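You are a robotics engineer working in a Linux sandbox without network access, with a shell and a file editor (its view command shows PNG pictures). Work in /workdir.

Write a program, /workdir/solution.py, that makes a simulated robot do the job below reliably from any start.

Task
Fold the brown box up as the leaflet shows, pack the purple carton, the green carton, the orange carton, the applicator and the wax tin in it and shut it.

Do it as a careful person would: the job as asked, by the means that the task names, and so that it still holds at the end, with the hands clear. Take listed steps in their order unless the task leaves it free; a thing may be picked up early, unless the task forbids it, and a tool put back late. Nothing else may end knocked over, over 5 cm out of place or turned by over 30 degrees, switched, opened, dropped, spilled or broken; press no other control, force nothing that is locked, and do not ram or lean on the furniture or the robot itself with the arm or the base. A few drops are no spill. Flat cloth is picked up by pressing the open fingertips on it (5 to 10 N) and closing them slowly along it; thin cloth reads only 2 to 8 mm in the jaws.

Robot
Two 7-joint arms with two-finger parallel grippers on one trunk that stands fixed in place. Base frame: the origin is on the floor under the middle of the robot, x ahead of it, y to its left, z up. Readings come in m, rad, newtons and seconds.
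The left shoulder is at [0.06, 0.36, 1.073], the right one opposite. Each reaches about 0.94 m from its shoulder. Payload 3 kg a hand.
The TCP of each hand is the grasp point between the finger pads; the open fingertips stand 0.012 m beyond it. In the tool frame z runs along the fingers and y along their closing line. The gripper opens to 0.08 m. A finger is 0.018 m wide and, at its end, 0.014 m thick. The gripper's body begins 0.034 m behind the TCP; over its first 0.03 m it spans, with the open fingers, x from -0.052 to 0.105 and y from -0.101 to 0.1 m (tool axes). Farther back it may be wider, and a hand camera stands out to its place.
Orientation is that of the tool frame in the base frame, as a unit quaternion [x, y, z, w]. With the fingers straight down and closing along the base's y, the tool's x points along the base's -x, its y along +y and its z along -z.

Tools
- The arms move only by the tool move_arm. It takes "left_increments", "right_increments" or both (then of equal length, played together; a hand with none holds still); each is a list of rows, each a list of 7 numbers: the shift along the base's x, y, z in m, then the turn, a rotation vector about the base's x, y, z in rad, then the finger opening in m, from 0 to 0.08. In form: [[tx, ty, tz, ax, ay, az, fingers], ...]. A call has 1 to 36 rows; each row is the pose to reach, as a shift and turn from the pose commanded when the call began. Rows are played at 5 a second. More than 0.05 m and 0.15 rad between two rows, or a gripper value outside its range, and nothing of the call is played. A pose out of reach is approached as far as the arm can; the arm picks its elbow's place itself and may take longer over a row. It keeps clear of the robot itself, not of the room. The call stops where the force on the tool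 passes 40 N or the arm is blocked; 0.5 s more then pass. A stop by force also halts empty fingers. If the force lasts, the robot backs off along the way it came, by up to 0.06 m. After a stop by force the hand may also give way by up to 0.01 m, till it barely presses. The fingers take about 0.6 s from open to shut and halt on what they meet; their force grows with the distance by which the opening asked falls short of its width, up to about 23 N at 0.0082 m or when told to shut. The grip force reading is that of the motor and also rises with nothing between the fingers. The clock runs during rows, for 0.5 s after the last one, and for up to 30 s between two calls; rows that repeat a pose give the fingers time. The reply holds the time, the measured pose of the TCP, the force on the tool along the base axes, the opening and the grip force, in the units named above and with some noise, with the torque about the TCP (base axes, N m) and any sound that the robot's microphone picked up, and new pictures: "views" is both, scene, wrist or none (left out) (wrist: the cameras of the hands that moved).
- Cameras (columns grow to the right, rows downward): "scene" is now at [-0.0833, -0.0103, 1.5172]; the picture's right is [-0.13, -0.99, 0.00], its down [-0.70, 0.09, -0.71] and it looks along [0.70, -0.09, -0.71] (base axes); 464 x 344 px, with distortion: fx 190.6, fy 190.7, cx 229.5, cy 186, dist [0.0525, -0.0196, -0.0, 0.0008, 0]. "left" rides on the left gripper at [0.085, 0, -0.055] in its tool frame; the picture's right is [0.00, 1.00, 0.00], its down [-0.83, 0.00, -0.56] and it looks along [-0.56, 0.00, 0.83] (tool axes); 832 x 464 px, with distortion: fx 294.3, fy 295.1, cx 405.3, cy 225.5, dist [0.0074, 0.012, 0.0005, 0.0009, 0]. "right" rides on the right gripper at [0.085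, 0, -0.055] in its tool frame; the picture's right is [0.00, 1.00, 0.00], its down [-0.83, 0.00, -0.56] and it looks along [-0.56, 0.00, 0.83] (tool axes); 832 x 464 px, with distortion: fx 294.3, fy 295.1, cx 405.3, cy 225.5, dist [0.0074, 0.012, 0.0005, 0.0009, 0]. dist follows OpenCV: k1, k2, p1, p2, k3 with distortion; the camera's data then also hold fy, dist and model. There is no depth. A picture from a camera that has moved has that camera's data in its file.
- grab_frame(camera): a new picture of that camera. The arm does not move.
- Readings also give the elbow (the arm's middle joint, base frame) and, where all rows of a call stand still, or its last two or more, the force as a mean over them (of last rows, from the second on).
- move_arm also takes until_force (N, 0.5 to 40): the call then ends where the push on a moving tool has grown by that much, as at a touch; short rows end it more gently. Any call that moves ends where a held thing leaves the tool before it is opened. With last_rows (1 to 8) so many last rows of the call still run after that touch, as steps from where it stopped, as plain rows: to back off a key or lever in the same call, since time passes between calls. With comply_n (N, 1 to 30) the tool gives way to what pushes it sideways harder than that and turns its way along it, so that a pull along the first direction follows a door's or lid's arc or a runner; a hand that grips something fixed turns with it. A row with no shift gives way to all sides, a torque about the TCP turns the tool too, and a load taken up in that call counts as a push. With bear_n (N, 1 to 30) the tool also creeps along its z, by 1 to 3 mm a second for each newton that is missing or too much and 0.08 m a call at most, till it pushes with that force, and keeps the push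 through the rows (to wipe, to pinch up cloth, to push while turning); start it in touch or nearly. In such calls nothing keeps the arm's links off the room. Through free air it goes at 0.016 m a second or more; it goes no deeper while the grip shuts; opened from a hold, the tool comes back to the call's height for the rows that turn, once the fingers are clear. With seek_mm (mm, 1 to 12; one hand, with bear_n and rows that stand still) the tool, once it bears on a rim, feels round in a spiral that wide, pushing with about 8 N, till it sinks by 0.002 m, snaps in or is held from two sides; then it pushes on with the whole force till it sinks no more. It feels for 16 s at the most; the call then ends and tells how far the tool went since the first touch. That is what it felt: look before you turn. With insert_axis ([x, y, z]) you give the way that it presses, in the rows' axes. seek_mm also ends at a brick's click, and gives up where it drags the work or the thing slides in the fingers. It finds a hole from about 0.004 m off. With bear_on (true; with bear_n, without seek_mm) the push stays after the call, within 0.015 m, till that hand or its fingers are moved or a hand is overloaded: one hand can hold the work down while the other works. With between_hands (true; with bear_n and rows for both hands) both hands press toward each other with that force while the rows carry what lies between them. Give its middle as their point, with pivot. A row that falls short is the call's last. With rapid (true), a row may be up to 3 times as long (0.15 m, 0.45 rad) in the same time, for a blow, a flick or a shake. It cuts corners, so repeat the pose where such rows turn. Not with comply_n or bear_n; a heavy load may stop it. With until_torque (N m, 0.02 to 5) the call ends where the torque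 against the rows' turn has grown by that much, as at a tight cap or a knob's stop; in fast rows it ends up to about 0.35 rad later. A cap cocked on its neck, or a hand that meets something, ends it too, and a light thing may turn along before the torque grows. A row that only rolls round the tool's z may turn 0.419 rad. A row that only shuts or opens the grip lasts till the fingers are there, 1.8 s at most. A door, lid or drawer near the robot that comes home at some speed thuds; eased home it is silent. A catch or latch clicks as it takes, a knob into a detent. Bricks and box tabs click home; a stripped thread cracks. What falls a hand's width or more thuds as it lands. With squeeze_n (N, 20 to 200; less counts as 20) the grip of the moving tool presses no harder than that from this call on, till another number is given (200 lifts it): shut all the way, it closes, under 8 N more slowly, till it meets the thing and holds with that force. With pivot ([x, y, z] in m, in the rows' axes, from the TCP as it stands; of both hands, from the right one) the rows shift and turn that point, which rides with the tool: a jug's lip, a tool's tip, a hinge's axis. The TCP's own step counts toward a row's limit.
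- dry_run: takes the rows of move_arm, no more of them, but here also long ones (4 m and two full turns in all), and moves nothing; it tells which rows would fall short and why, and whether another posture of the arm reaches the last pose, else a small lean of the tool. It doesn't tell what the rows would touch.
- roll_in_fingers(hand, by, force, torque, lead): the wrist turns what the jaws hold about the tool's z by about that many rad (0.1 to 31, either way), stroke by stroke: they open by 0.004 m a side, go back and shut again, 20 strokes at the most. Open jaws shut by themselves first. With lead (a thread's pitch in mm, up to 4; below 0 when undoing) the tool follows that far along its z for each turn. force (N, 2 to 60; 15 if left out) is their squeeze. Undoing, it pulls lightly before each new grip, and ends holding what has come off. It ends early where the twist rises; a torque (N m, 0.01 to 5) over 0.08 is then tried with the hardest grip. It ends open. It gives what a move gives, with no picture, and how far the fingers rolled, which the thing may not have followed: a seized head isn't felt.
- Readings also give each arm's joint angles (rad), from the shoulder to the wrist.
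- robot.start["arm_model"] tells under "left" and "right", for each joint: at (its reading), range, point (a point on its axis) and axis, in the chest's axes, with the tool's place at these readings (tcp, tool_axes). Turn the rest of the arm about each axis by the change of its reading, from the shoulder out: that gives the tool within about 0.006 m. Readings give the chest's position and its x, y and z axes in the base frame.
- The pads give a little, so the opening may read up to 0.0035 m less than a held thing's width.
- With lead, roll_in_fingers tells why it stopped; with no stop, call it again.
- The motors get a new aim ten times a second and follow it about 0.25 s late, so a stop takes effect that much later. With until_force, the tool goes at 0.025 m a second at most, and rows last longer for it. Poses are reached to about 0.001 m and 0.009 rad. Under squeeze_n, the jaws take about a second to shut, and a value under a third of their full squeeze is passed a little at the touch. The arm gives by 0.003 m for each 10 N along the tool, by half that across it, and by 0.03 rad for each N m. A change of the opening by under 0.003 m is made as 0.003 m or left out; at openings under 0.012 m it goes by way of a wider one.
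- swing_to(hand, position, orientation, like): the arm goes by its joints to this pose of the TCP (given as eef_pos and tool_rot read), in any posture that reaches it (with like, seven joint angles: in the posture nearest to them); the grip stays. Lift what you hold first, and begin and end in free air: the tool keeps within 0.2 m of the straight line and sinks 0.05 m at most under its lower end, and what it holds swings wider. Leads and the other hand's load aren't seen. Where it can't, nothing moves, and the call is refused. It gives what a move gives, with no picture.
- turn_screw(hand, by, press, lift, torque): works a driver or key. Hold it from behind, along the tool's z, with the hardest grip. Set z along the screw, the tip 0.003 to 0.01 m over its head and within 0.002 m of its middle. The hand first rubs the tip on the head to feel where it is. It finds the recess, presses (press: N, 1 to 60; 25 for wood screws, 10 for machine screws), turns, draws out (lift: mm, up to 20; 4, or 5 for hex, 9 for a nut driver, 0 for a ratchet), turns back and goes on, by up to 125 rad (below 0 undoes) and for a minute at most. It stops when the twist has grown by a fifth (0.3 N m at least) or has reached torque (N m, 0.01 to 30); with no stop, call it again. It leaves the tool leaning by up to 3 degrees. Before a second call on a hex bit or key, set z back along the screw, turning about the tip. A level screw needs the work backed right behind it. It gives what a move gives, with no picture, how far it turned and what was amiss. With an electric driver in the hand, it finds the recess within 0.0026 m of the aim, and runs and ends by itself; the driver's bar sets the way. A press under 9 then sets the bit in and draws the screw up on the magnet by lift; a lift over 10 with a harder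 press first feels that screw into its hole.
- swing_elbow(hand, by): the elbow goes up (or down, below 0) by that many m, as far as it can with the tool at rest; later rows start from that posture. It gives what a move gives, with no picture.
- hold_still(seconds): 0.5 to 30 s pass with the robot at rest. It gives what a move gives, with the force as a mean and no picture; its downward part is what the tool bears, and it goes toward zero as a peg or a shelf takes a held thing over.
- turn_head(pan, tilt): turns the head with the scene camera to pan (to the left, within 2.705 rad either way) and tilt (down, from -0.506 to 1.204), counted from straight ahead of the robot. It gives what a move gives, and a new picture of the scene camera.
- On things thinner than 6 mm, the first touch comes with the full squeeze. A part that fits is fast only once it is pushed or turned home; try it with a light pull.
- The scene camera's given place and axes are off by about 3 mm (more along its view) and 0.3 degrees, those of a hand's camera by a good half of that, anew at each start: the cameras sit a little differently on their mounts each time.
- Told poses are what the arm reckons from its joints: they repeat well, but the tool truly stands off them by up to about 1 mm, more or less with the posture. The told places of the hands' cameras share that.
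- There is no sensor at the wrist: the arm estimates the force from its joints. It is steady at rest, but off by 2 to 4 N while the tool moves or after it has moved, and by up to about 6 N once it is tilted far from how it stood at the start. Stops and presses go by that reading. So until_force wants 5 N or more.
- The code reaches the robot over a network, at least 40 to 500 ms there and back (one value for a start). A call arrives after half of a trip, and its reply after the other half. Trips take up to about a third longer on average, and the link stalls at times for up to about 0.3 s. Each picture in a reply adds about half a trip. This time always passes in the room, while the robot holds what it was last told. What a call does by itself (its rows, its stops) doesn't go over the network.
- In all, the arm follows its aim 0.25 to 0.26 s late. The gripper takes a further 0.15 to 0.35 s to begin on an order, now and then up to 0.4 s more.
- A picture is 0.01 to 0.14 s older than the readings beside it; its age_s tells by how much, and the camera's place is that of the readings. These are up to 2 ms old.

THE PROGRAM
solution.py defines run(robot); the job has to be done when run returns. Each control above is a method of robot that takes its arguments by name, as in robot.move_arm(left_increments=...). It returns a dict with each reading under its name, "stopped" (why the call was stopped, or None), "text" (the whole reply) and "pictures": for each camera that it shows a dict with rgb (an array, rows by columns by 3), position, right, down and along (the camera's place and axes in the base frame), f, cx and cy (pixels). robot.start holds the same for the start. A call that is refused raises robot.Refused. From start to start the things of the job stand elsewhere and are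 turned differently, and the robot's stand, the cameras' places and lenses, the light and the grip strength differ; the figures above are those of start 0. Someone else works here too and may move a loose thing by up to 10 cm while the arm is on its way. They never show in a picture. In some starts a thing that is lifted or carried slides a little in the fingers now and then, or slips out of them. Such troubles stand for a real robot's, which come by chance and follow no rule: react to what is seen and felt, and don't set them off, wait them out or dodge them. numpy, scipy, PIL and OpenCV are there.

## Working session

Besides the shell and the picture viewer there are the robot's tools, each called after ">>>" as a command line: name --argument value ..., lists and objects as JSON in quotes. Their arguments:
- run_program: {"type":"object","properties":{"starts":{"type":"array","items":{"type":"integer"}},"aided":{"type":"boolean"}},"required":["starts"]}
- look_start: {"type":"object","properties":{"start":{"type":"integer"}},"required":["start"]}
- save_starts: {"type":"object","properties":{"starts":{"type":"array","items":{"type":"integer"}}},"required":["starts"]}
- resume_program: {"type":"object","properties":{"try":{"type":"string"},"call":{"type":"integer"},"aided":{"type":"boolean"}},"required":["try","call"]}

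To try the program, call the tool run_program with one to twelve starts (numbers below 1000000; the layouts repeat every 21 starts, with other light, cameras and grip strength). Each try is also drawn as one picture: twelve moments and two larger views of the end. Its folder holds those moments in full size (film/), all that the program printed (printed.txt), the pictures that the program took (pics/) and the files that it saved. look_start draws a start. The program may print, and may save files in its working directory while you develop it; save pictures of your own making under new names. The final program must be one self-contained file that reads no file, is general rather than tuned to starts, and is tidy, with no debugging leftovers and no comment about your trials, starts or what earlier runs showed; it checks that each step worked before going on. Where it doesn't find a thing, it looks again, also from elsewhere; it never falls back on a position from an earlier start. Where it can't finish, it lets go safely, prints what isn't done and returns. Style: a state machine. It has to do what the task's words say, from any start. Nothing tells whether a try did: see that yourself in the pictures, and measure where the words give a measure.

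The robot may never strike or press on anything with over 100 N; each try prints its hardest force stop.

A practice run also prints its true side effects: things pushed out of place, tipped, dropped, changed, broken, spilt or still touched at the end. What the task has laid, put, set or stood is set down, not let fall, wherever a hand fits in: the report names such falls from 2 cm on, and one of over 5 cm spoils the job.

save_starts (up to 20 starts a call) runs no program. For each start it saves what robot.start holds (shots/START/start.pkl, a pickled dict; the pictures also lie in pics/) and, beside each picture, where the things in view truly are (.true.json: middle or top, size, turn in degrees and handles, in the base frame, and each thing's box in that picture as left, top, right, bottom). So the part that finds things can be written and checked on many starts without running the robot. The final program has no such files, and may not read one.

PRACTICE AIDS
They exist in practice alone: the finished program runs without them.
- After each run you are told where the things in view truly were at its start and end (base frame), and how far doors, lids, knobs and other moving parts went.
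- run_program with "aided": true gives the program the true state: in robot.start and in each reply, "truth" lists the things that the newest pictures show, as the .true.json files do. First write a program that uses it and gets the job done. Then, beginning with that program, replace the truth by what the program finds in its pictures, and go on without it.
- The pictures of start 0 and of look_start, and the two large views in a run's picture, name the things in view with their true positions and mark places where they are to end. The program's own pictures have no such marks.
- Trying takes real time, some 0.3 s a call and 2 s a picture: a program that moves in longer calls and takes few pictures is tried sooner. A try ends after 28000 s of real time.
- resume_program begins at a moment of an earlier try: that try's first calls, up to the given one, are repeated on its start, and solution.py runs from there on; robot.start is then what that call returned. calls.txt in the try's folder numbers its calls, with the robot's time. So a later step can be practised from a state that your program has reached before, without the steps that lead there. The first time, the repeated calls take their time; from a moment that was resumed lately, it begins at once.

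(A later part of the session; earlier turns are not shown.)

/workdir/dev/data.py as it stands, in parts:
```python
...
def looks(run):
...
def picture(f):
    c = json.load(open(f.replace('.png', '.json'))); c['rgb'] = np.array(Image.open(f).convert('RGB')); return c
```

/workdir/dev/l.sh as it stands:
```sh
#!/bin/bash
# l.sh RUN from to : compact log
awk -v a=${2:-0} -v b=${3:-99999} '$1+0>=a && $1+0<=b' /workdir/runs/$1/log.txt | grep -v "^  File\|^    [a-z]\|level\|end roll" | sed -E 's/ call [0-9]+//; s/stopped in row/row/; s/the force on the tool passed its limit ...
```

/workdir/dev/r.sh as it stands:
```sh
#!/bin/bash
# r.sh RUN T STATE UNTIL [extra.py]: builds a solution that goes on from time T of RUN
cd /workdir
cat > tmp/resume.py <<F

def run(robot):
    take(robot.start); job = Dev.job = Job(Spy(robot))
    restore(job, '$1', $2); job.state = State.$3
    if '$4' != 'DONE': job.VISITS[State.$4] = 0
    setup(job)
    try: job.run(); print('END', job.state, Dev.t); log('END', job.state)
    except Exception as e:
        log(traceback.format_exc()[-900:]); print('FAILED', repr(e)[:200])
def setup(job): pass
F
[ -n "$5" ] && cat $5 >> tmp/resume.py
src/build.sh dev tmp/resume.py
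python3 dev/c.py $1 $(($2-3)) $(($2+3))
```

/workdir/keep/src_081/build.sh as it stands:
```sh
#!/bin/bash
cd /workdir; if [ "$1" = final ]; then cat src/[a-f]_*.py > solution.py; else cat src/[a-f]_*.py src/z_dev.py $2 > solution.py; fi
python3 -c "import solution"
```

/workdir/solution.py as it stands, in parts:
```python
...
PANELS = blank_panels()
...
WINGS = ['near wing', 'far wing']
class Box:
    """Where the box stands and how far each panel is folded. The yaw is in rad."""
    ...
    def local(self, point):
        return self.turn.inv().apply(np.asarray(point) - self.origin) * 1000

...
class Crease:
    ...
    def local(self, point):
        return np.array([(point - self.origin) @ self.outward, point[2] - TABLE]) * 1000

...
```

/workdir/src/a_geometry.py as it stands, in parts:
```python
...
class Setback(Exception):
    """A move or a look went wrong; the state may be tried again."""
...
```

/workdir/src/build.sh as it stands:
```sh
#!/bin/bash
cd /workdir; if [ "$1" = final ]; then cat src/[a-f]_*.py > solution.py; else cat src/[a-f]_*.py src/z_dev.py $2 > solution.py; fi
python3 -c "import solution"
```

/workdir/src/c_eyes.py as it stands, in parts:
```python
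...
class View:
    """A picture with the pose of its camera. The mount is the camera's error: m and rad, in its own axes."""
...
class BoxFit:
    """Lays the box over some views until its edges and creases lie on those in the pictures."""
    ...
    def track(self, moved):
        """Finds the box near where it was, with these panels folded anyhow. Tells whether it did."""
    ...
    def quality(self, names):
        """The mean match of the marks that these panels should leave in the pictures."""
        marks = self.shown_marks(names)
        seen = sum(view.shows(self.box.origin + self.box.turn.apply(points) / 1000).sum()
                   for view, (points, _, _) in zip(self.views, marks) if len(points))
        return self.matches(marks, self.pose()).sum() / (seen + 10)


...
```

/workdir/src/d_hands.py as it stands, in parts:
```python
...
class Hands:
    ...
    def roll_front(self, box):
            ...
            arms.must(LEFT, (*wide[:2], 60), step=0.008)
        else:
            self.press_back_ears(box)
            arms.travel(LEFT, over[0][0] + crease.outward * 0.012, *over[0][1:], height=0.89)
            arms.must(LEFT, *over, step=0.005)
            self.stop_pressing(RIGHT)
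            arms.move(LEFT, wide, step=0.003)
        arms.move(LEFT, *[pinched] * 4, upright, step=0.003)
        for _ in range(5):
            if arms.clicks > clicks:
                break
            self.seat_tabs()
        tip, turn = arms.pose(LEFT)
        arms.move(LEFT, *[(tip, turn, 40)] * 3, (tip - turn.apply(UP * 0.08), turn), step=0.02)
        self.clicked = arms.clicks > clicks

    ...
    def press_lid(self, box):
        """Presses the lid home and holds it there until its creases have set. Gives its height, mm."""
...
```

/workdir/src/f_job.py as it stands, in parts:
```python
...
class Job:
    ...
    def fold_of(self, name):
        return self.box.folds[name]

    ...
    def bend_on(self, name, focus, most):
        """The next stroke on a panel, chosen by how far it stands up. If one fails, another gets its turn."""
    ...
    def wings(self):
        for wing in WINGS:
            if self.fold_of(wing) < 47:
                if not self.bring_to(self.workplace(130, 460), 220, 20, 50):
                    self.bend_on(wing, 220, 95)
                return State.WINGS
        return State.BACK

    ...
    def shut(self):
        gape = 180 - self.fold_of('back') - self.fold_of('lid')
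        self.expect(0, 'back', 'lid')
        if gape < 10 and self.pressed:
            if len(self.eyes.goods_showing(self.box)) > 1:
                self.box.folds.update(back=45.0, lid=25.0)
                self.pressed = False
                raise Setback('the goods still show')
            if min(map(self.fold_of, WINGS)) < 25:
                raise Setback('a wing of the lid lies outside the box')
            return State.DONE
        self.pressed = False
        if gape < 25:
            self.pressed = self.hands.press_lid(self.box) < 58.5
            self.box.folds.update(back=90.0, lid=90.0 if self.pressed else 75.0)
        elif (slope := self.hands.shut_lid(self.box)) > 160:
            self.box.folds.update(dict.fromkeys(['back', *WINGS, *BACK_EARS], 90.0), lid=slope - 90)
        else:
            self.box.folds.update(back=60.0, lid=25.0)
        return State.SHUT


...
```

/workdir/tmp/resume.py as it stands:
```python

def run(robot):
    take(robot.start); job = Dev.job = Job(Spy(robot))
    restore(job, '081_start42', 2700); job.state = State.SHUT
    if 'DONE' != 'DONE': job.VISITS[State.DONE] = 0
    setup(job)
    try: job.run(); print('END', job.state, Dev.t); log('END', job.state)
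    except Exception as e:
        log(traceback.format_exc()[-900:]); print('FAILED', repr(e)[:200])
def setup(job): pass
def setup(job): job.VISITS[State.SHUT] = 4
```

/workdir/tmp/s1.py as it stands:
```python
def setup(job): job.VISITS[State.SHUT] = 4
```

>>> resume_program --try "081_start4" --call 1087 --aided true

```text
start 4: the program crashed; ended at 2623 s after 0 calls; force stops 2, the hardest at 40 N; side effects: none; picture: runs/092_start4/film.png
truly, at the start (base frame, m): brown box middle [0.723, -0.262, 0.741], turned -178.0 degrees; purple carton middle [0.633, 0.044, 0.757], turned -91.0 degrees; brown box inside top [0.723, -0.264, 0.743], turned -178.0 degrees; green carton middle [0.698, 0.044, 0.753], turned -91.0 degrees; orange carton middle [0.762, 0.043, 0.754], turned -91.0 degrees; applicator middle [0.821, 0.043, 0.755], turned -91.0 degrees; wax tin middle [0.886, 0.042, 0.754], turned -91.0 degrees; blue goods tray middle [0.758, 0.043, 0.744], turned -91.0 degrees; brown box right side middle [0.595, -0.266, 0.741], turned to 0.0 degrees (shut 90.0, open 0.0); brown box right back ear middle [0.598, -0.383, 0.741], turned to 0.0 degrees (shut 90.0, open 0.0); brown box inner wall middle [0.718, -0.085, 0.741], turned to -0.0 degrees (shut 90.0, open 0.0); brown box right front ear middle [0.592, -0.148, 0.741], turned to -0.0 degrees (shut 90.0, open 0.0); brown box wall top middle [0.719, -0.114, 0.741], turned to -0.0 degrees (shut 90.0, open 0.0); brown box front wall middle [0.72, -0.144, 0.741], turned to -0.0 degrees (shut 90.0, open 0.0); brown box right lid wing middle [0.611, -0.5, 0.741], turned to 0.0 degrees (shut 90.0, open 0.0); brown box back wall middle [0.726, -0.38, 0.741], turned to -0.0 degrees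 (shut 90.0, open 0.0)
truly, at the end (base frame, m): brown box middle [0.672, -0.241, 0.741], turned -180.0 degrees; purple carton middle [0.724, -0.216, 0.756], turned -89.0 degrees; brown box inside top [0.672, -0.243, 0.743], turned -180.0 degrees; green carton middle [0.624, -0.282, 0.752], turned -89.0 degrees; orange carton middle [0.675, -0.219, 0.753], turned -89.0 degrees; applicator middle [0.622, -0.211, 0.754], turned -90.0 degrees; wax tin middle [0.713, -0.286, 0.753], turned -150.0 degrees; brown box right back ear middle [0.601, -0.332, 0.768], turned to 87.1 degrees (shut 90.0, open 0.0); brown box left back ear middle [0.745, -0.332, 0.768], turned to 84.2 degrees (shut 90.0, open 0.0); brown box back wall middle [0.673, -0.356, 0.754], turned to 28.6 degrees (shut 90.0, open 0.0); brown box lid middle [0.674, -0.456, 0.807], turned to -0.6 degrees (shut 90.0, open 0.0); brown box right side middle [0.571, -0.242, 0.768], turned to 90.1 degrees (shut 90.0, open 0.0); brown box wall top middle [0.671, -0.153, 0.794], turned to 92.6 degrees (shut 90.0, open 0.0); brown box left side middle [0.774, -0.24, 0.768], turned to 89.5 degrees (shut 90.0, open 0.0); brown box right lid wing middle [0.563, -0.453, 0.823], turned to 47.6 degrees (shut 90.0, open 0.0); brown box lid flap middle [0.674, -0.519, 0.866], turned to 99.5 degrees (shut 90.0, open 0.0)
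truly, parts that move: brown box right side turns from 90 (shut) to 0 (open) degrees: 0 at the start, 0 to 143.6 on the way, 90.1 at the end; brown box right back ear turns from 90 (shut) to 0 (open) degrees: 0 at the start, -20.3 to 150.2 on the way, 87.1 at the end; brown box inner wall turns from 90 (shut) to 0 (open) degrees: -0 at the start, -1.4 to 109.2 on the way, 86.6 at the end; brown box right front ear turns from 90 (shut) to 0 (open) degrees: -0 at the start, -20.4 to 137.2 on the way, 89.6 at the end; brown box wall top turns from 90 (shut) to 0 (open) degrees: -0 at the start, -0.1 to 124.8 on the way, 92.6 at the end; brown box front wall turns from 90 (shut) to 0 (open) degrees: -0 at the start, -0.1 to 90.6 on the way, 89.5 at the end; brown box right lid wing turns from 90 (shut) to 0 (open) degrees: 0 at the start, 0 to 94.6 on the way, 47.6 at the end; brown box back wall turns from 90 (shut) to 0 (open) degrees: -0 at the start, -2.9 to 28.6 on the way, 28.6 at the end
Traceback (most recent call last):
  File "solution.py", line 2112, in run
    restore(job, '081_start4', 2624); job.state = State.SHUT
    ~~~~~~~^^^^^^^^^^^^^^^^^^^^^^^^^
  File "solution.py", line 2105, in restore
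    L = data.looks(run); last = [l for l in L if l['t'] <= t and l['kind'] == 'box'][-1]; first = [l for l in L if l['kind'] == 'survey'][-1]
  File "/workdir/dev/data.py", line 11, in looks
    while not (cam in meta[k][0].split('/')[-1] and np.abs(np.subtract(meta[k][1]['position'], pos)).max() < 2e-4): k += 1
                      ~~~~^^^
IndexError: list index out of range
```

```bash
cd /workdir && dev/l.sh 092_start4 | grep -v " moved" | tail -40; dev/r.sh 081_start42 2700 SHUT DONE tmp/s1.py
```

```text
1028:2699(+3.9) 1029:2699(+0.1 grab_frame)awk: fatal: cannot open file `/workdir/runs/092_start4/log.txt' for reading: No such file or directory
```

>>> resume_program --try "081_start42" --call 1029 --aided true

```text
start 42: the program crashed; ended at 2699 s after 0 calls; force stops 2, the hardest at 45 N; side effects: none; picture: runs/093_start42/film.png
truly, at the start (base frame, m): brown box middle [0.702, -0.223, 0.741], turned 176.0 degrees; purple carton middle [0.873, 0.088, 0.757], turned 68.0 degrees; brown box inside top [0.702, -0.224, 0.743], turned 176.0 degrees; green carton middle [0.813, 0.113, 0.753], turned 68.0 degrees; orange carton middle [0.753, 0.137, 0.754], turned 68.0 degrees; applicator middle [0.699, 0.16, 0.755], turned 68.0 degrees; wax tin middle [0.639, 0.184, 0.754], turned 68.0 degrees; brown box right side middle [0.574, -0.214, 0.741], turned to 0.0 degrees (shut 90.0, open 0.0); brown box right back ear middle [0.566, -0.331, 0.741], turned to 0.0 degrees (shut 90.0, open 0.0); brown box right front ear middle [0.583, -0.096, 0.741], turned to -0.0 degrees (shut 90.0, open 0.0); brown box back wall middle [0.694, -0.341, 0.741], turned to -0.0 degrees (shut 90.0, open 0.0); brown box front wall middle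 [0.711, -0.105, 0.741], turned to -0.0 degrees (shut 90.0, open 0.0); brown box right lid wing middle [0.568, -0.448, 0.741], turned to 0.0 degrees (shut 90.0, open 0.0); brown box wall top middle [0.713, -0.075, 0.741], turned to -0.0 degrees (shut 90.0, open 0.0); brown box inner wall middle [0.715, -0.046, 0.741], turned to -0.0 degrees (shut 90.0, open 0.0); brown box lid middle [0.686, -0.453, 0.741], turned to 0.0 degrees (shut 90.0, open 0.0)
truly, at the end (base frame, m): brown box middle [0.629, -0.186, 0.741], turned -178.0 degrees; purple carton middle [0.681, -0.16, 0.756], turned -87.0 degrees; brown box inside top [0.629, -0.188, 0.743], turned -178.0 degrees; green carton middle [0.584, -0.229, 0.752], turned 92.0 degrees; orange carton middle [0.63, -0.165, 0.753], turned 92.0 degrees; applicator middle [0.578, -0.157, 0.754], turned 92.0 degrees; wax tin middle [0.671, -0.23, 0.753], turned 87.0 degrees; brown box right back ear middle [0.56, -0.279, 0.768], turned to 86.5 degrees (shut 90.0, open 0.0); brown box left back ear middle [0.705, -0.274, 0.768], turned to 86.5 degrees (shut 90.0, open 0.0); brown box back wall middle [0.633, -0.301, 0.754], turned to 29.0 degrees (shut 90.0, open 0.0); brown box lid middle [0.637, -0.4, 0.808], turned to -0.6 degrees (shut 90.0, open 0.0); brown box right side middle [0.528, -0.19, 0.768], turned to 90.0 degrees (shut 90.0, open 0.0); brown box wall top middle [0.626, -0.098, 0.794], turned to 92.1 degrees (shut 90.0, open 0.0); brown box right lid wing middle [0.527, -0.4, 0.824], turned to 49.7 degrees (shut 90.0, open 0.0); brown box left side middle [0.731, -0.183, 0.768], turned to 89.4 degrees (shut 90.0, open 0.0); brown box lid flap middle [0.64, -0.462, 0.866], turned to 101.3 degrees (shut 90.0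, open 0.0)
truly, parts that move: brown box right side turns from 90 (shut) to 0 (open) degrees: 0 at the start, 0 to 142.8 on the way, 90 at the end; brown box right back ear turns from 90 (shut) to 0 (open) degrees: 0 at the start, -18 to 148.7 on the way, 86.5 at the end; brown box right front ear turns from 90 (shut) to 0 (open) degrees: -0 at the start, -18.1 to 139.6 on the way, 89.6 at the end; brown box back wall turns from 90 (shut) to 0 (open) degrees: -0 at the start, -3.8 to 29 on the way, 29 at the end; brown box front wall turns from 90 (shut) to 0 (open) degrees: -0 at the start, -0.7 to 90.5 on the way, 89.5 at the end; brown box right lid wing turns from 90 (shut) to 0 (open) degrees: 0 at the start, 0 to 100.9 on the way, 49.7 at the end; brown box wall top turns from 90 (shut) to 0 (open) degrees: -0 at the start, -0.1 to 134.5 on the way, 92.1 at the end; brown box inner wall turns from 90 (shut) to 0 (open) degrees: -0 at the start, -3.2 to 109.7 on the way, 87.1 at the end
Traceback (most recent call last):
  File "solution.py", line 2112, in run
    restore(job, '081_start42', 2700); job.state = State.SHUT
    ~~~~~~~^^^^^^^^^^^^^^^^^^^^^^^^^^
  File "solution.py", line 2105, in restore
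    L = data.looks(run); last = [l for l in L if l['t'] <= t and l['kind'] == 'box'][-1]; first = [l for l in L if l['kind'] == 'survey'][-1]
  File "/workdir/dev/data.py", line 11, in looks
    while not (cam in meta[k][0].split('/')[-1] and np.abs(np.subtract(meta[k][1]['position'], pos)).max() < 2e-4): k += 1
                      ~~~~^^^
IndexError: list index out of range
```

```bash
cd /workdir && dev/l.sh 093_start42 | grep -v " moved" | tail -40
```

```text
awk: fatal: cannot open file `/workdir/runs/093_start42/log.txt' for reading: No such file or directory
```

```bash
cd /workdir && cat dev/data.py; ls runs/081_start4/pics | wc -l; ls runs/081_start4/pics | tail -3; ls runs/081_start6/pics | wc -l; df -h . | tail -1; du -sh runs
```

```text
"""looks of earlier runs with their pictures"""
import json, glob, numpy as np
from PIL import Image
def looks(run):
    d = sorted(glob.glob(f'/workdir/runs/{run}*'))[0]
    meta = [(f, json.load(open(f))) for f in sorted(glob.glob(d + '/pics/*.json')) if 'true' not in f]
    out, k = [], 0
    for l in open(d + '/looks.jsonl'):
        L = json.loads(l); L['files'] = []
        for cam, pos in L['pics']:
            while not (cam in meta[k][0].split('/')[-1] and np.abs(np.subtract(meta[k][1]['position'], pos)).max() < 2e-4): k += 1
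            L['files'].append(meta[k][0].replace('.json', '.png')); k += 1
        out.append(L)
    return out
def picture(f):
    c = json.load(open(f.replace('.png', '.json'))); c['rgb'] = np.array(Image.open(f).convert('RGB')); return c
504
990_left.png
994_right.json
994_right.png
332
/dev/vda        252G  3.8G   78G   5% /
2.3G	runs
```

```bash
cd /workdir && sed -i "s|for f in sorted(glob.glob(d + '/pics/\*.json')) if|for f in sorted(glob.glob(d + '/pics/*.json'), key=lambda f: int(f.split('/')[-1].split('_')[0])) if|" dev/data.py && python3 -c "
import sys; sys.path.insert(0,'dev'); import data
for r in ('081_start4','081_start42'): print(len(data.looks(r)))"; ls -d runs/081_start4*; dev/r.sh 081_start42 2700 SHUT DONE tmp/s1.py
```

```text
114
147
runs/081_start4
runs/081_start42
1028:2699(+3.9) 1029:2699(+0.1 grab_frame)
```

>>> resume_program --try "081_start42" --call 1029 --aided true

```text
start 42: the program ran to its end; ended at 2821 s after 46 calls; force stops 0; side effects: none; picture: runs/094_start42/film.png
truly, at the start (base frame, m): brown box middle [0.702, -0.223, 0.741], turned 176.0 degrees; purple carton middle [0.873, 0.088, 0.757], turned 68.0 degrees; brown box inside top [0.702, -0.224, 0.743], turned 176.0 degrees; green carton middle [0.813, 0.113, 0.753], turned 68.0 degrees; orange carton middle [0.753, 0.137, 0.754], turned 68.0 degrees; applicator middle [0.699, 0.16, 0.755], turned 68.0 degrees; wax tin middle [0.639, 0.184, 0.754], turned 68.0 degrees; brown box right side middle [0.574, -0.214, 0.741], turned to 0.0 degrees (shut 90.0, open 0.0); brown box right back ear middle [0.566, -0.331, 0.741], turned to 0.0 degrees (shut 90.0, open 0.0); brown box right front ear middle [0.583, -0.096, 0.741], turned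 to -0.0 degrees (shut 90.0, open 0.0); brown box back wall middle [0.694, -0.341, 0.741], turned to -0.0 degrees (shut 90.0, open 0.0); brown box front wall middle [0.711, -0.105, 0.741], turned to -0.0 degrees (shut 90.0, open 0.0); brown box right lid wing middle [0.568, -0.448, 0.741], turned to 0.0 degrees (shut 90.0, open 0.0); brown box wall top middle [0.713, -0.075, 0.741], turned to -0.0 degrees (shut 90.0, open 0.0); brown box inner wall middle [0.715, -0.046, 0.741], turned to -0.0 degrees (shut 90.0, open 0.0); brown box lid middle [0.686, -0.453, 0.741], turned to 0.0 degrees (shut 90.0, open 0.0)
truly, at the end (base frame, m): brown box middle [0.628, -0.161, 0.741], turned -163.0 degrees; purple carton middle [0.672, -0.121, 0.756], turned -74.0 degrees; green carton middle [0.596, -0.215, 0.752], turned 107.0 degrees; orange carton middle [0.624, -0.139, 0.753], turned 106.0 degrees; applicator middle [0.572, -0.144, 0.754], turned 107.0 degrees; wax tin middle [0.681, -0.194, 0.753], turned 102.0 degrees; teal towel middle [0.698, -0.77, 0.759], its own corners [[0.714, -0.763, 0.741], [0.76, -0.85, 0.741], [0.714, -0.802, 0.791], [0.6, -0.674, 0.741]], 29% lying open; brown box right back ear middle [0.585, -0.267, 0.768], turned to 89.6 degrees (shut 90.0, open 0.0)
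truly, parts that move: brown box right side turns from 90 (shut) to 0 (open) degrees: 0 at the start, 0 to 90 on the way, 89.4 at the end; brown box right back ear turns from 90 (shut) to 0 (open) degrees: 0 at the start, 0 to 90 on the way, 89.6 at the end; brown box right front ear turns from 90 (shut) to 0 (open) degrees: -0 at the start, -0 to 89.6 on the way, 89.6 at the end; brown box back wall turns from 90 (shut) to 0 (open) degrees: -0 at the start, -0 to 90.6 on the way, 90 at the end; brown box front wall turns from 90 (shut) to 0 (open) degrees: -0 at the start, -0 to 89.5 on the way, 89.5 at the end; brown box right lid wing turns from 90 (shut) to 0 (open) degrees: 0 at the start, 0 to 104.5 on the way, 87.8 at the end; brown box wall top turns from 90 (shut) to 0 (open) degrees: -0 at the start, -0 to 92.1 on the way, 92.1 at the end; brown box inner wall turns from 90 (shut) to 0 (open) degrees: -0 at the start, -0 to 87.1 on the way, 87.1 at the end
END State.DONE 2820.6
```

```bash
cd /workdir && dev/l.sh 094_start42 | grep -v " moved" | tail -40; dev/r.sh 081_start4 2624 SHUT DONE tmp/s1.py
```

```text
 2699 shut_lid
 2725 ready (0.629,-0.186,+3.0) FW=90 WT=92 IW=87 BW=29 LID=34 FL=101 RS=90 RW=50 RFE=90 RBE=90 LS=89 LW=40 LFE=90 LBE=90 0 [-2. -1. 2.] [1. 0. 1.]
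 2728 squeezed (0.625,-0.165,+13.0) BW=90 RW=97 0 [9. 1. 0.] [-5. 0. 3.]
 2733 down (0.629,-0.162,+16.0) LID=65 RW=104 LW=20 1 [6. 1. 5.] [-3. -1. -3.]
 2735 let go (0.632,-0.160,+16.0) LID=60 RW=88 LW=28 0 [-1. 0. 1.] [ 3. -1. -2.]
 2740 home (0.629,-0.160,+17.0) LID=79 LW=2 LBE=94 0 [ 0. -0. 10.] [ 2. -1. -2.]
 2744 -> 168.1081081081081
 2755 parked left [-2.06 0.69 2.02 2.51 -0.7 1.09 -1.13]
 2762 NOBOX (0.628,-0.160,+17.0) LID=70 LW=14 LBE=90 E:LID+8 E:LW+76 q0.58 |  (0.628,-0.160,+17.0) E(0.7,2.6,0.2) E:BW+3 E:LID+21 E:LW+76 q0.51
 2774 press_lid
 2799 -> 55.900311964747985 |  (0.628,-0.161,+17.0) LID=82 LW=-6 E(-6.0,-0.7,-0.1) E:FL-27 E:RS-6 E:LW+96 q0.54
 2821 parked right [-2.16 0.78 1.78 2.31 -0.83 1.19 -1.48]
 2821 END State.DONE
1086:2623(+3.8) 1087:2623(+0.1 grab_frame)
```

>>> resume_program --try "081_start4" --call 1087 --aided true

```text
start 4: the program ran to its end; ended at 2729 s after 43 calls; force stops 0; side effects: none; picture: runs/095_start4/film.png
truly, at the start (base frame, m): brown box middle [0.723, -0.262, 0.741], turned -178.0 degrees; purple carton middle [0.633, 0.044, 0.757], turned -91.0 degrees; brown box inside top [0.723, -0.264, 0.743], turned -178.0 degrees; green carton middle [0.698, 0.044, 0.753], turned -91.0 degrees; orange carton middle [0.762, 0.043, 0.754], turned -91.0 degrees; applicator middle [0.821, 0.043, 0.755], turned -91.0 degrees; wax tin middle [0.886, 0.042, 0.754], turned -91.0 degrees; blue goods tray middle [0.758, 0.043, 0.744], turned -91.0 degrees; brown box right side middle [0.595, -0.266, 0.741], turned to 0.0 degrees (shut 90.0, open 0.0); brown box right back ear middle [0.598, -0.383, 0.741], turned to 0.0 degrees (shut 90.0, open 0.0); brown box inner wall middle [0.718, -0.085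, 0.741], turned to -0.0 degrees (shut 90.0, open 0.0); brown box right front ear middle [0.592, -0.148, 0.741], turned to -0.0 degrees (shut 90.0, open 0.0); brown box wall top middle [0.719, -0.114, 0.741], turned to -0.0 degrees (shut 90.0, open 0.0); brown box front wall middle [0.72, -0.144, 0.741], turned to -0.0 degrees (shut 90.0, open 0.0); brown box right lid wing middle [0.611, -0.5, 0.741], turned to 0.0 degrees (shut 90.0, open 0.0); brown box back wall middle [0.726, -0.38, 0.741], turned to -0.0 degrees (shut 90.0, open 0.0)
truly, at the end (base frame, m): brown box middle [0.68, -0.24, 0.741], turned -171.0 degrees; purple carton middle [0.73, -0.206, 0.756], turned -81.0 degrees; green carton middle [0.639, -0.286, 0.752], turned -81.0 degrees; orange carton middle [0.681, -0.216, 0.753], turned -82.0 degrees; applicator middle [0.627, -0.214, 0.754], turned -82.0 degrees; wax tin middle [0.727, -0.278, 0.753], turned -142.0 degrees; brown box right back ear middle [0.622, -0.338, 0.768], turned to 89.9 degrees (shut 90.0, open 0.0); teal towel middle [0.748, -0.77, 0.759], its own corners [[0.764, -0.763, 0.741], [0.81, -0.85, 0.741], [0.764, -0.802, 0.791], [0.65, -0.674, 0.741]], 29% lying open; brown box back wall middle [0.694, -0.33, 0.768], turned to 90.4 degrees (shut 90.0, open 0.0); brown box right lid wing middle [0.584, -0.256, 0.772], turned to 88.0 degrees (shut 90.0, open 0.0); brown box right side middle [0.58, -0.255, 0.768], turned to 89.7 degrees (shut 90.0, open 0.0)
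truly, parts that move: brown box right side turns from 90 (shut) to 0 (open) degrees: 0 at the start, 0 to 90.1 on the way, 89.7 at the end; brown box right back ear turns from 90 (shut) to 0 (open) degrees: 0 at the start, 0 to 90 on the way, 89.9 at the end; brown box inner wall turns from 90 (shut) to 0 (open) degrees: -0 at the start, -0 to 86.6 on the way, 86.6 at the end; brown box right front ear turns from 90 (shut) to 0 (open) degrees: -0 at the start, -0 to 89.6 on the way, 89.6 at the end; brown box wall top turns from 90 (shut) to 0 (open) degrees: -0 at the start, -0 to 92.6 on the way, 92.6 at the end; brown box front wall turns from 90 (shut) to 0 (open) degrees: -0 at the start, -0 to 89.5 on the way, 89.5 at the end; brown box right lid wing turns from 90 (shut) to 0 (open) degrees: 0 at the start, 0 to 102.3 on the way, 88 at the end; brown box back wall turns from 90 (shut) to 0 (open) degrees: -0 at the start, -0 to 90.4 on the way, 90.4 at the end
END State.DONE 2729.2
```

```bash
cd /workdir && dev/l.sh 095_start4 | grep -v " moved" | tail -40
```

```text
 2623 shut_lid
 2649 ready (0.673,-0.239,+1.0) FW=90 WT=93 IW=87 BW=28 LID=33 FL=99 RS=90 RW=48 RFE=90 RBE=90 LS=90 LW=40 LFE=90 LBE=90 0 [ 0. -1. 2.] [ 0. -2. -2.]
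 2652 squeezed (0.670,-0.237,+5.0) LID=31 RW=99 LW=88 0 [7. 1. 3.] [-4. -2. -1.]
 2656 down (0.673,-0.240,+7.0) LID=59 RW=102 0 [1. 0. 5.] [-1. -4. -2.]
 2658 let go (0.678,-0.239,+9.0) LID=61 RW=88 0 [ 2. -1. 1.] [-1. -1. 0.]
 2665 home (0.680,-0.239,+9.0) LID=89 0 [-0. 0. 8.] [ 0. -2. -0.]
 2669 -> 178.51351351351352
 2680 parked left [-2.06 0.69 2.02 2.51 -0.7 1.09 -1.13] |  (0.680,-0.240,+9.0) BW=90 E:FL-18
 2687 press_lid
 2712 -> 53.40002400794663 |  (0.680,-0.240,+9.0) LID=91 E:FL-22
 2729 parked right [-1.98 1.38 1.86 2.26 -1.24 1.66 -1.26]
 2729 END State.DONE
```

```bash
cd /workdir
sed -n '/def scan/,/def track/p' src/c_eyes.py; cat > tmp/t1.py <<'E'
import sys, glob; sys.path[:0]=['/workdir','/workdir/dev']
from solution import *
import data
for run in ('094','091','095','090','081_start6','081_start9'):
    for L in data.looks(run):
        if L['kind']!='box' or L['prior'][3]['back']<80: continue
        views=[View(data.picture(f), np.array(L['mount'])) for f in L['files'][-2:]]
        fit=BoxFit(views, Box(*L['prior'])); ok=fit.track(['back','lid',*WINGS])
        t=Box(*L['true']); b=fit.box
        print(run, round(L['t']), ok, t.local(b.origin)[:2].round(1), {n:(round(b.folds[n]),round(t.folds[n])) for n in ['back','lid','flap',*WINGS]}, [round(fit.quality([w]),2) for w in WINGS], round(fit.quality(PANELS),2))
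E
python3 tmp/t1.py
```

```text
    def scan(self, names, stiffness):
        """Tries all folds of one panel or two. Each degree away from the present fold costs the stiffness."""
        step = 1 if len(names) == 1 else 3
        grids = np.meshgrid(*(self.box.folds[name] + np.arange(-135, 135, step) for name in names))
        possible = np.all([(grid > -9) & (grid < 125) for grid in grids], 0)
        tried = {name: grid[possible] for name, grid in zip(names, grids)}
        scores = -stiffness * sum(np.minimum(np.abs(folds - self.box.folds[name]), 30) for name, folds in tried.items())
        turn = self.box.turn.as_matrix().T
        for view in self.views:
            marks = box_marks({**self.box.folds, **tried}, family(*names), self.box.local(view.position))
            match = view.match(marks.points @ turn / 1000 + self.box.origin, marks.tangents @ turn, marks.kinds)
            scores = scores + (match * marks.shown).sum(1)
        self.box.folds.update({name: float(folds[np.argmax(scores)]) for name, folds in tried.items()})

    def track(self, moved):Traceback (most recent call last):
  File "/workdir/tmp/t1.py", line 8, in <module>
    fit=BoxFit(views, Box(*L['prior'])); ok=fit.track(['back','lid',*WINGS])
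                                            ~~~~~~~~~^^^^^^^^^^^^^^^^^^^^^^^
  File "/workdir/solution.py", line 2054, in track
    record('box', prior=prior, moved=list(moved), true=dump(true_box()), est=dump(self.box), ok=bool(ok), mount=list(Dev.job.eyes.mount[RIGHT]))
                                                                                                                     ^^^^^^^^^^^^
AttributeError: 'NoneType' object has no attribute 'eyes'
```

```bash
cd /workdir && cat src/build.sh; cat src/[a-f]_*.py > tmp/sol.py; sed -i 's/from solution import/sys.path.insert(0,"\/workdir\/tmp"); from sol import/' tmp/t1.py; python3 tmp/t1.py
```

```text
#!/bin/bash
cd /workdir; if [ "$1" = final ]; then cat src/[a-f]_*.py > solution.py; else cat src/[a-f]_*.py src/z_dev.py $2 > solution.py; fi
python3 -c "import solution"
094 2762 False [ 1.1 -0.1] {'back': (90, 90), 'lid': (78, 70), 'flap': (101, 101), 'near wing': (90, 88), 'far wing': (90, 14)} [np.float64(0.0), np.float64(0.0)] 0.58
094 2774 True [0.8 2.7] {'back': (93, 90), 'lid': (82, 70), 'flap': (101, 101), 'near wing': (90, 88), 'far wing': (2, 14)} [np.float64(0.66), np.float64(0.14)] 0.68
094 2805 True [-5.3 -0.6] {'back': (90, 90), 'lid': (83, 82), 'flap': (83, 101), 'near wing': (-8, 88), 'far wing': (-2, -6)} [np.float64(0.2), np.float64(0.45)] 0.58
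091 1934 True [1.4 1.5] {'back': (102, 90), 'lid': (77, 90), 'flap': (99, 100), 'near wing': (45, 88), 'far wing': (42, 88)} [np.float64(0.5), np.float64(0.48)] 0.68
091 1964 True [1.4 1. ] {'back': (90, 90), 'lid': (90, 91), 'flap': (99, 100), 'near wing': (85, 88), 'far wing': (41, 88)} [np.float64(0.62), np.float64(0.49)] 0.91
095 2687 True [-0.4  0.5] {'back': (91, 90), 'lid': (89, 89), 'flap': (81, 99), 'near wing': (48, 88), 'far wing': (44, 88)} [np.float64(0.44), np.float64(0.6)] 0.96
095 2717 True [-0.3  0.7] {'back': (91, 90), 'lid': (90, 91), 'flap': (77, 99), 'near wing': (40, 88), 'far wing': (41, 88)} [np.float64(0.52), np.float64(0.47)] 0.9
090 1996 True [1. 1.] {'back': (91, 90), 'lid': (89, 89), 'flap': (100, 100), 'near wing': (44, 88), 'far wing': (42, 88)} [np.float64(0.46), np.float64(0.57)] 0.94
081_start6 1934 True [1.3 0.8] {'back': (91, 90), 'lid': (88, 89), 'flap': (99, 100), 'near wing': (45, 88), 'far wing': (42, 88)} [np.float64(0.53), np.float64(0.55)] 0.93
081_start6 1964 True [ 1.1 -0.1] {'back': (90, 90), 'lid': (91, 91), 'flap': (99, 100), 'near wing': (40, 88), 'far wing': (40, 88)} [np.float64(0.46), np.float64(0.47)] 0.86
081_start9 2277 True [0.2 1.4] {'back': (93, 90), 'lid': (86, 88), 'flap': (100, 101), 'near wing': (47, 88), 'far wing': (44, 88)} [np.float64(0.59), np.float64(0.38)] 0.81
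081_start9 2309 True [0.1 1.2] {'back': (91, 90), 'lid': (89, 91), 'flap': (100, 101), 'near wing': (84, 88), 'far wing': (42, 88)} [np.float64(0.63), np.float64(0.42)] 0.87
```

```bash
cd /workdir && python3 - <<'E'
p='src/f_job.py'; s=open(p).read()
s=s.replace("if self.fold_of(wing) < 47:","if self.fold_of(wing) < 48:").replace("self.bend_on(wing, 220, 95)","self.bend_on(wing, 220, 93)")
s=s.replace("if gape < 10 and self.pressed:","if gape < 6 and self.pressed:").replace("press_lid(self.box) < 58.5","press_lid(self.box) < 55.2")
s=s.replace("""            if min(map(self.fold_of, WINGS)) < 25:
                raise Setback('a wing of the lid lies outside the box')
""","")
open(p,'w').write(s)
p='src/d_hands.py'; s=open(p).read()
s=s.replace("for _ in range(5):\n            if arms.clicks","for _ in range(6):\n            if arms.clicks")
open(p,'w').write(s)
E
src/build.sh dev
```

```text
(no output)
```

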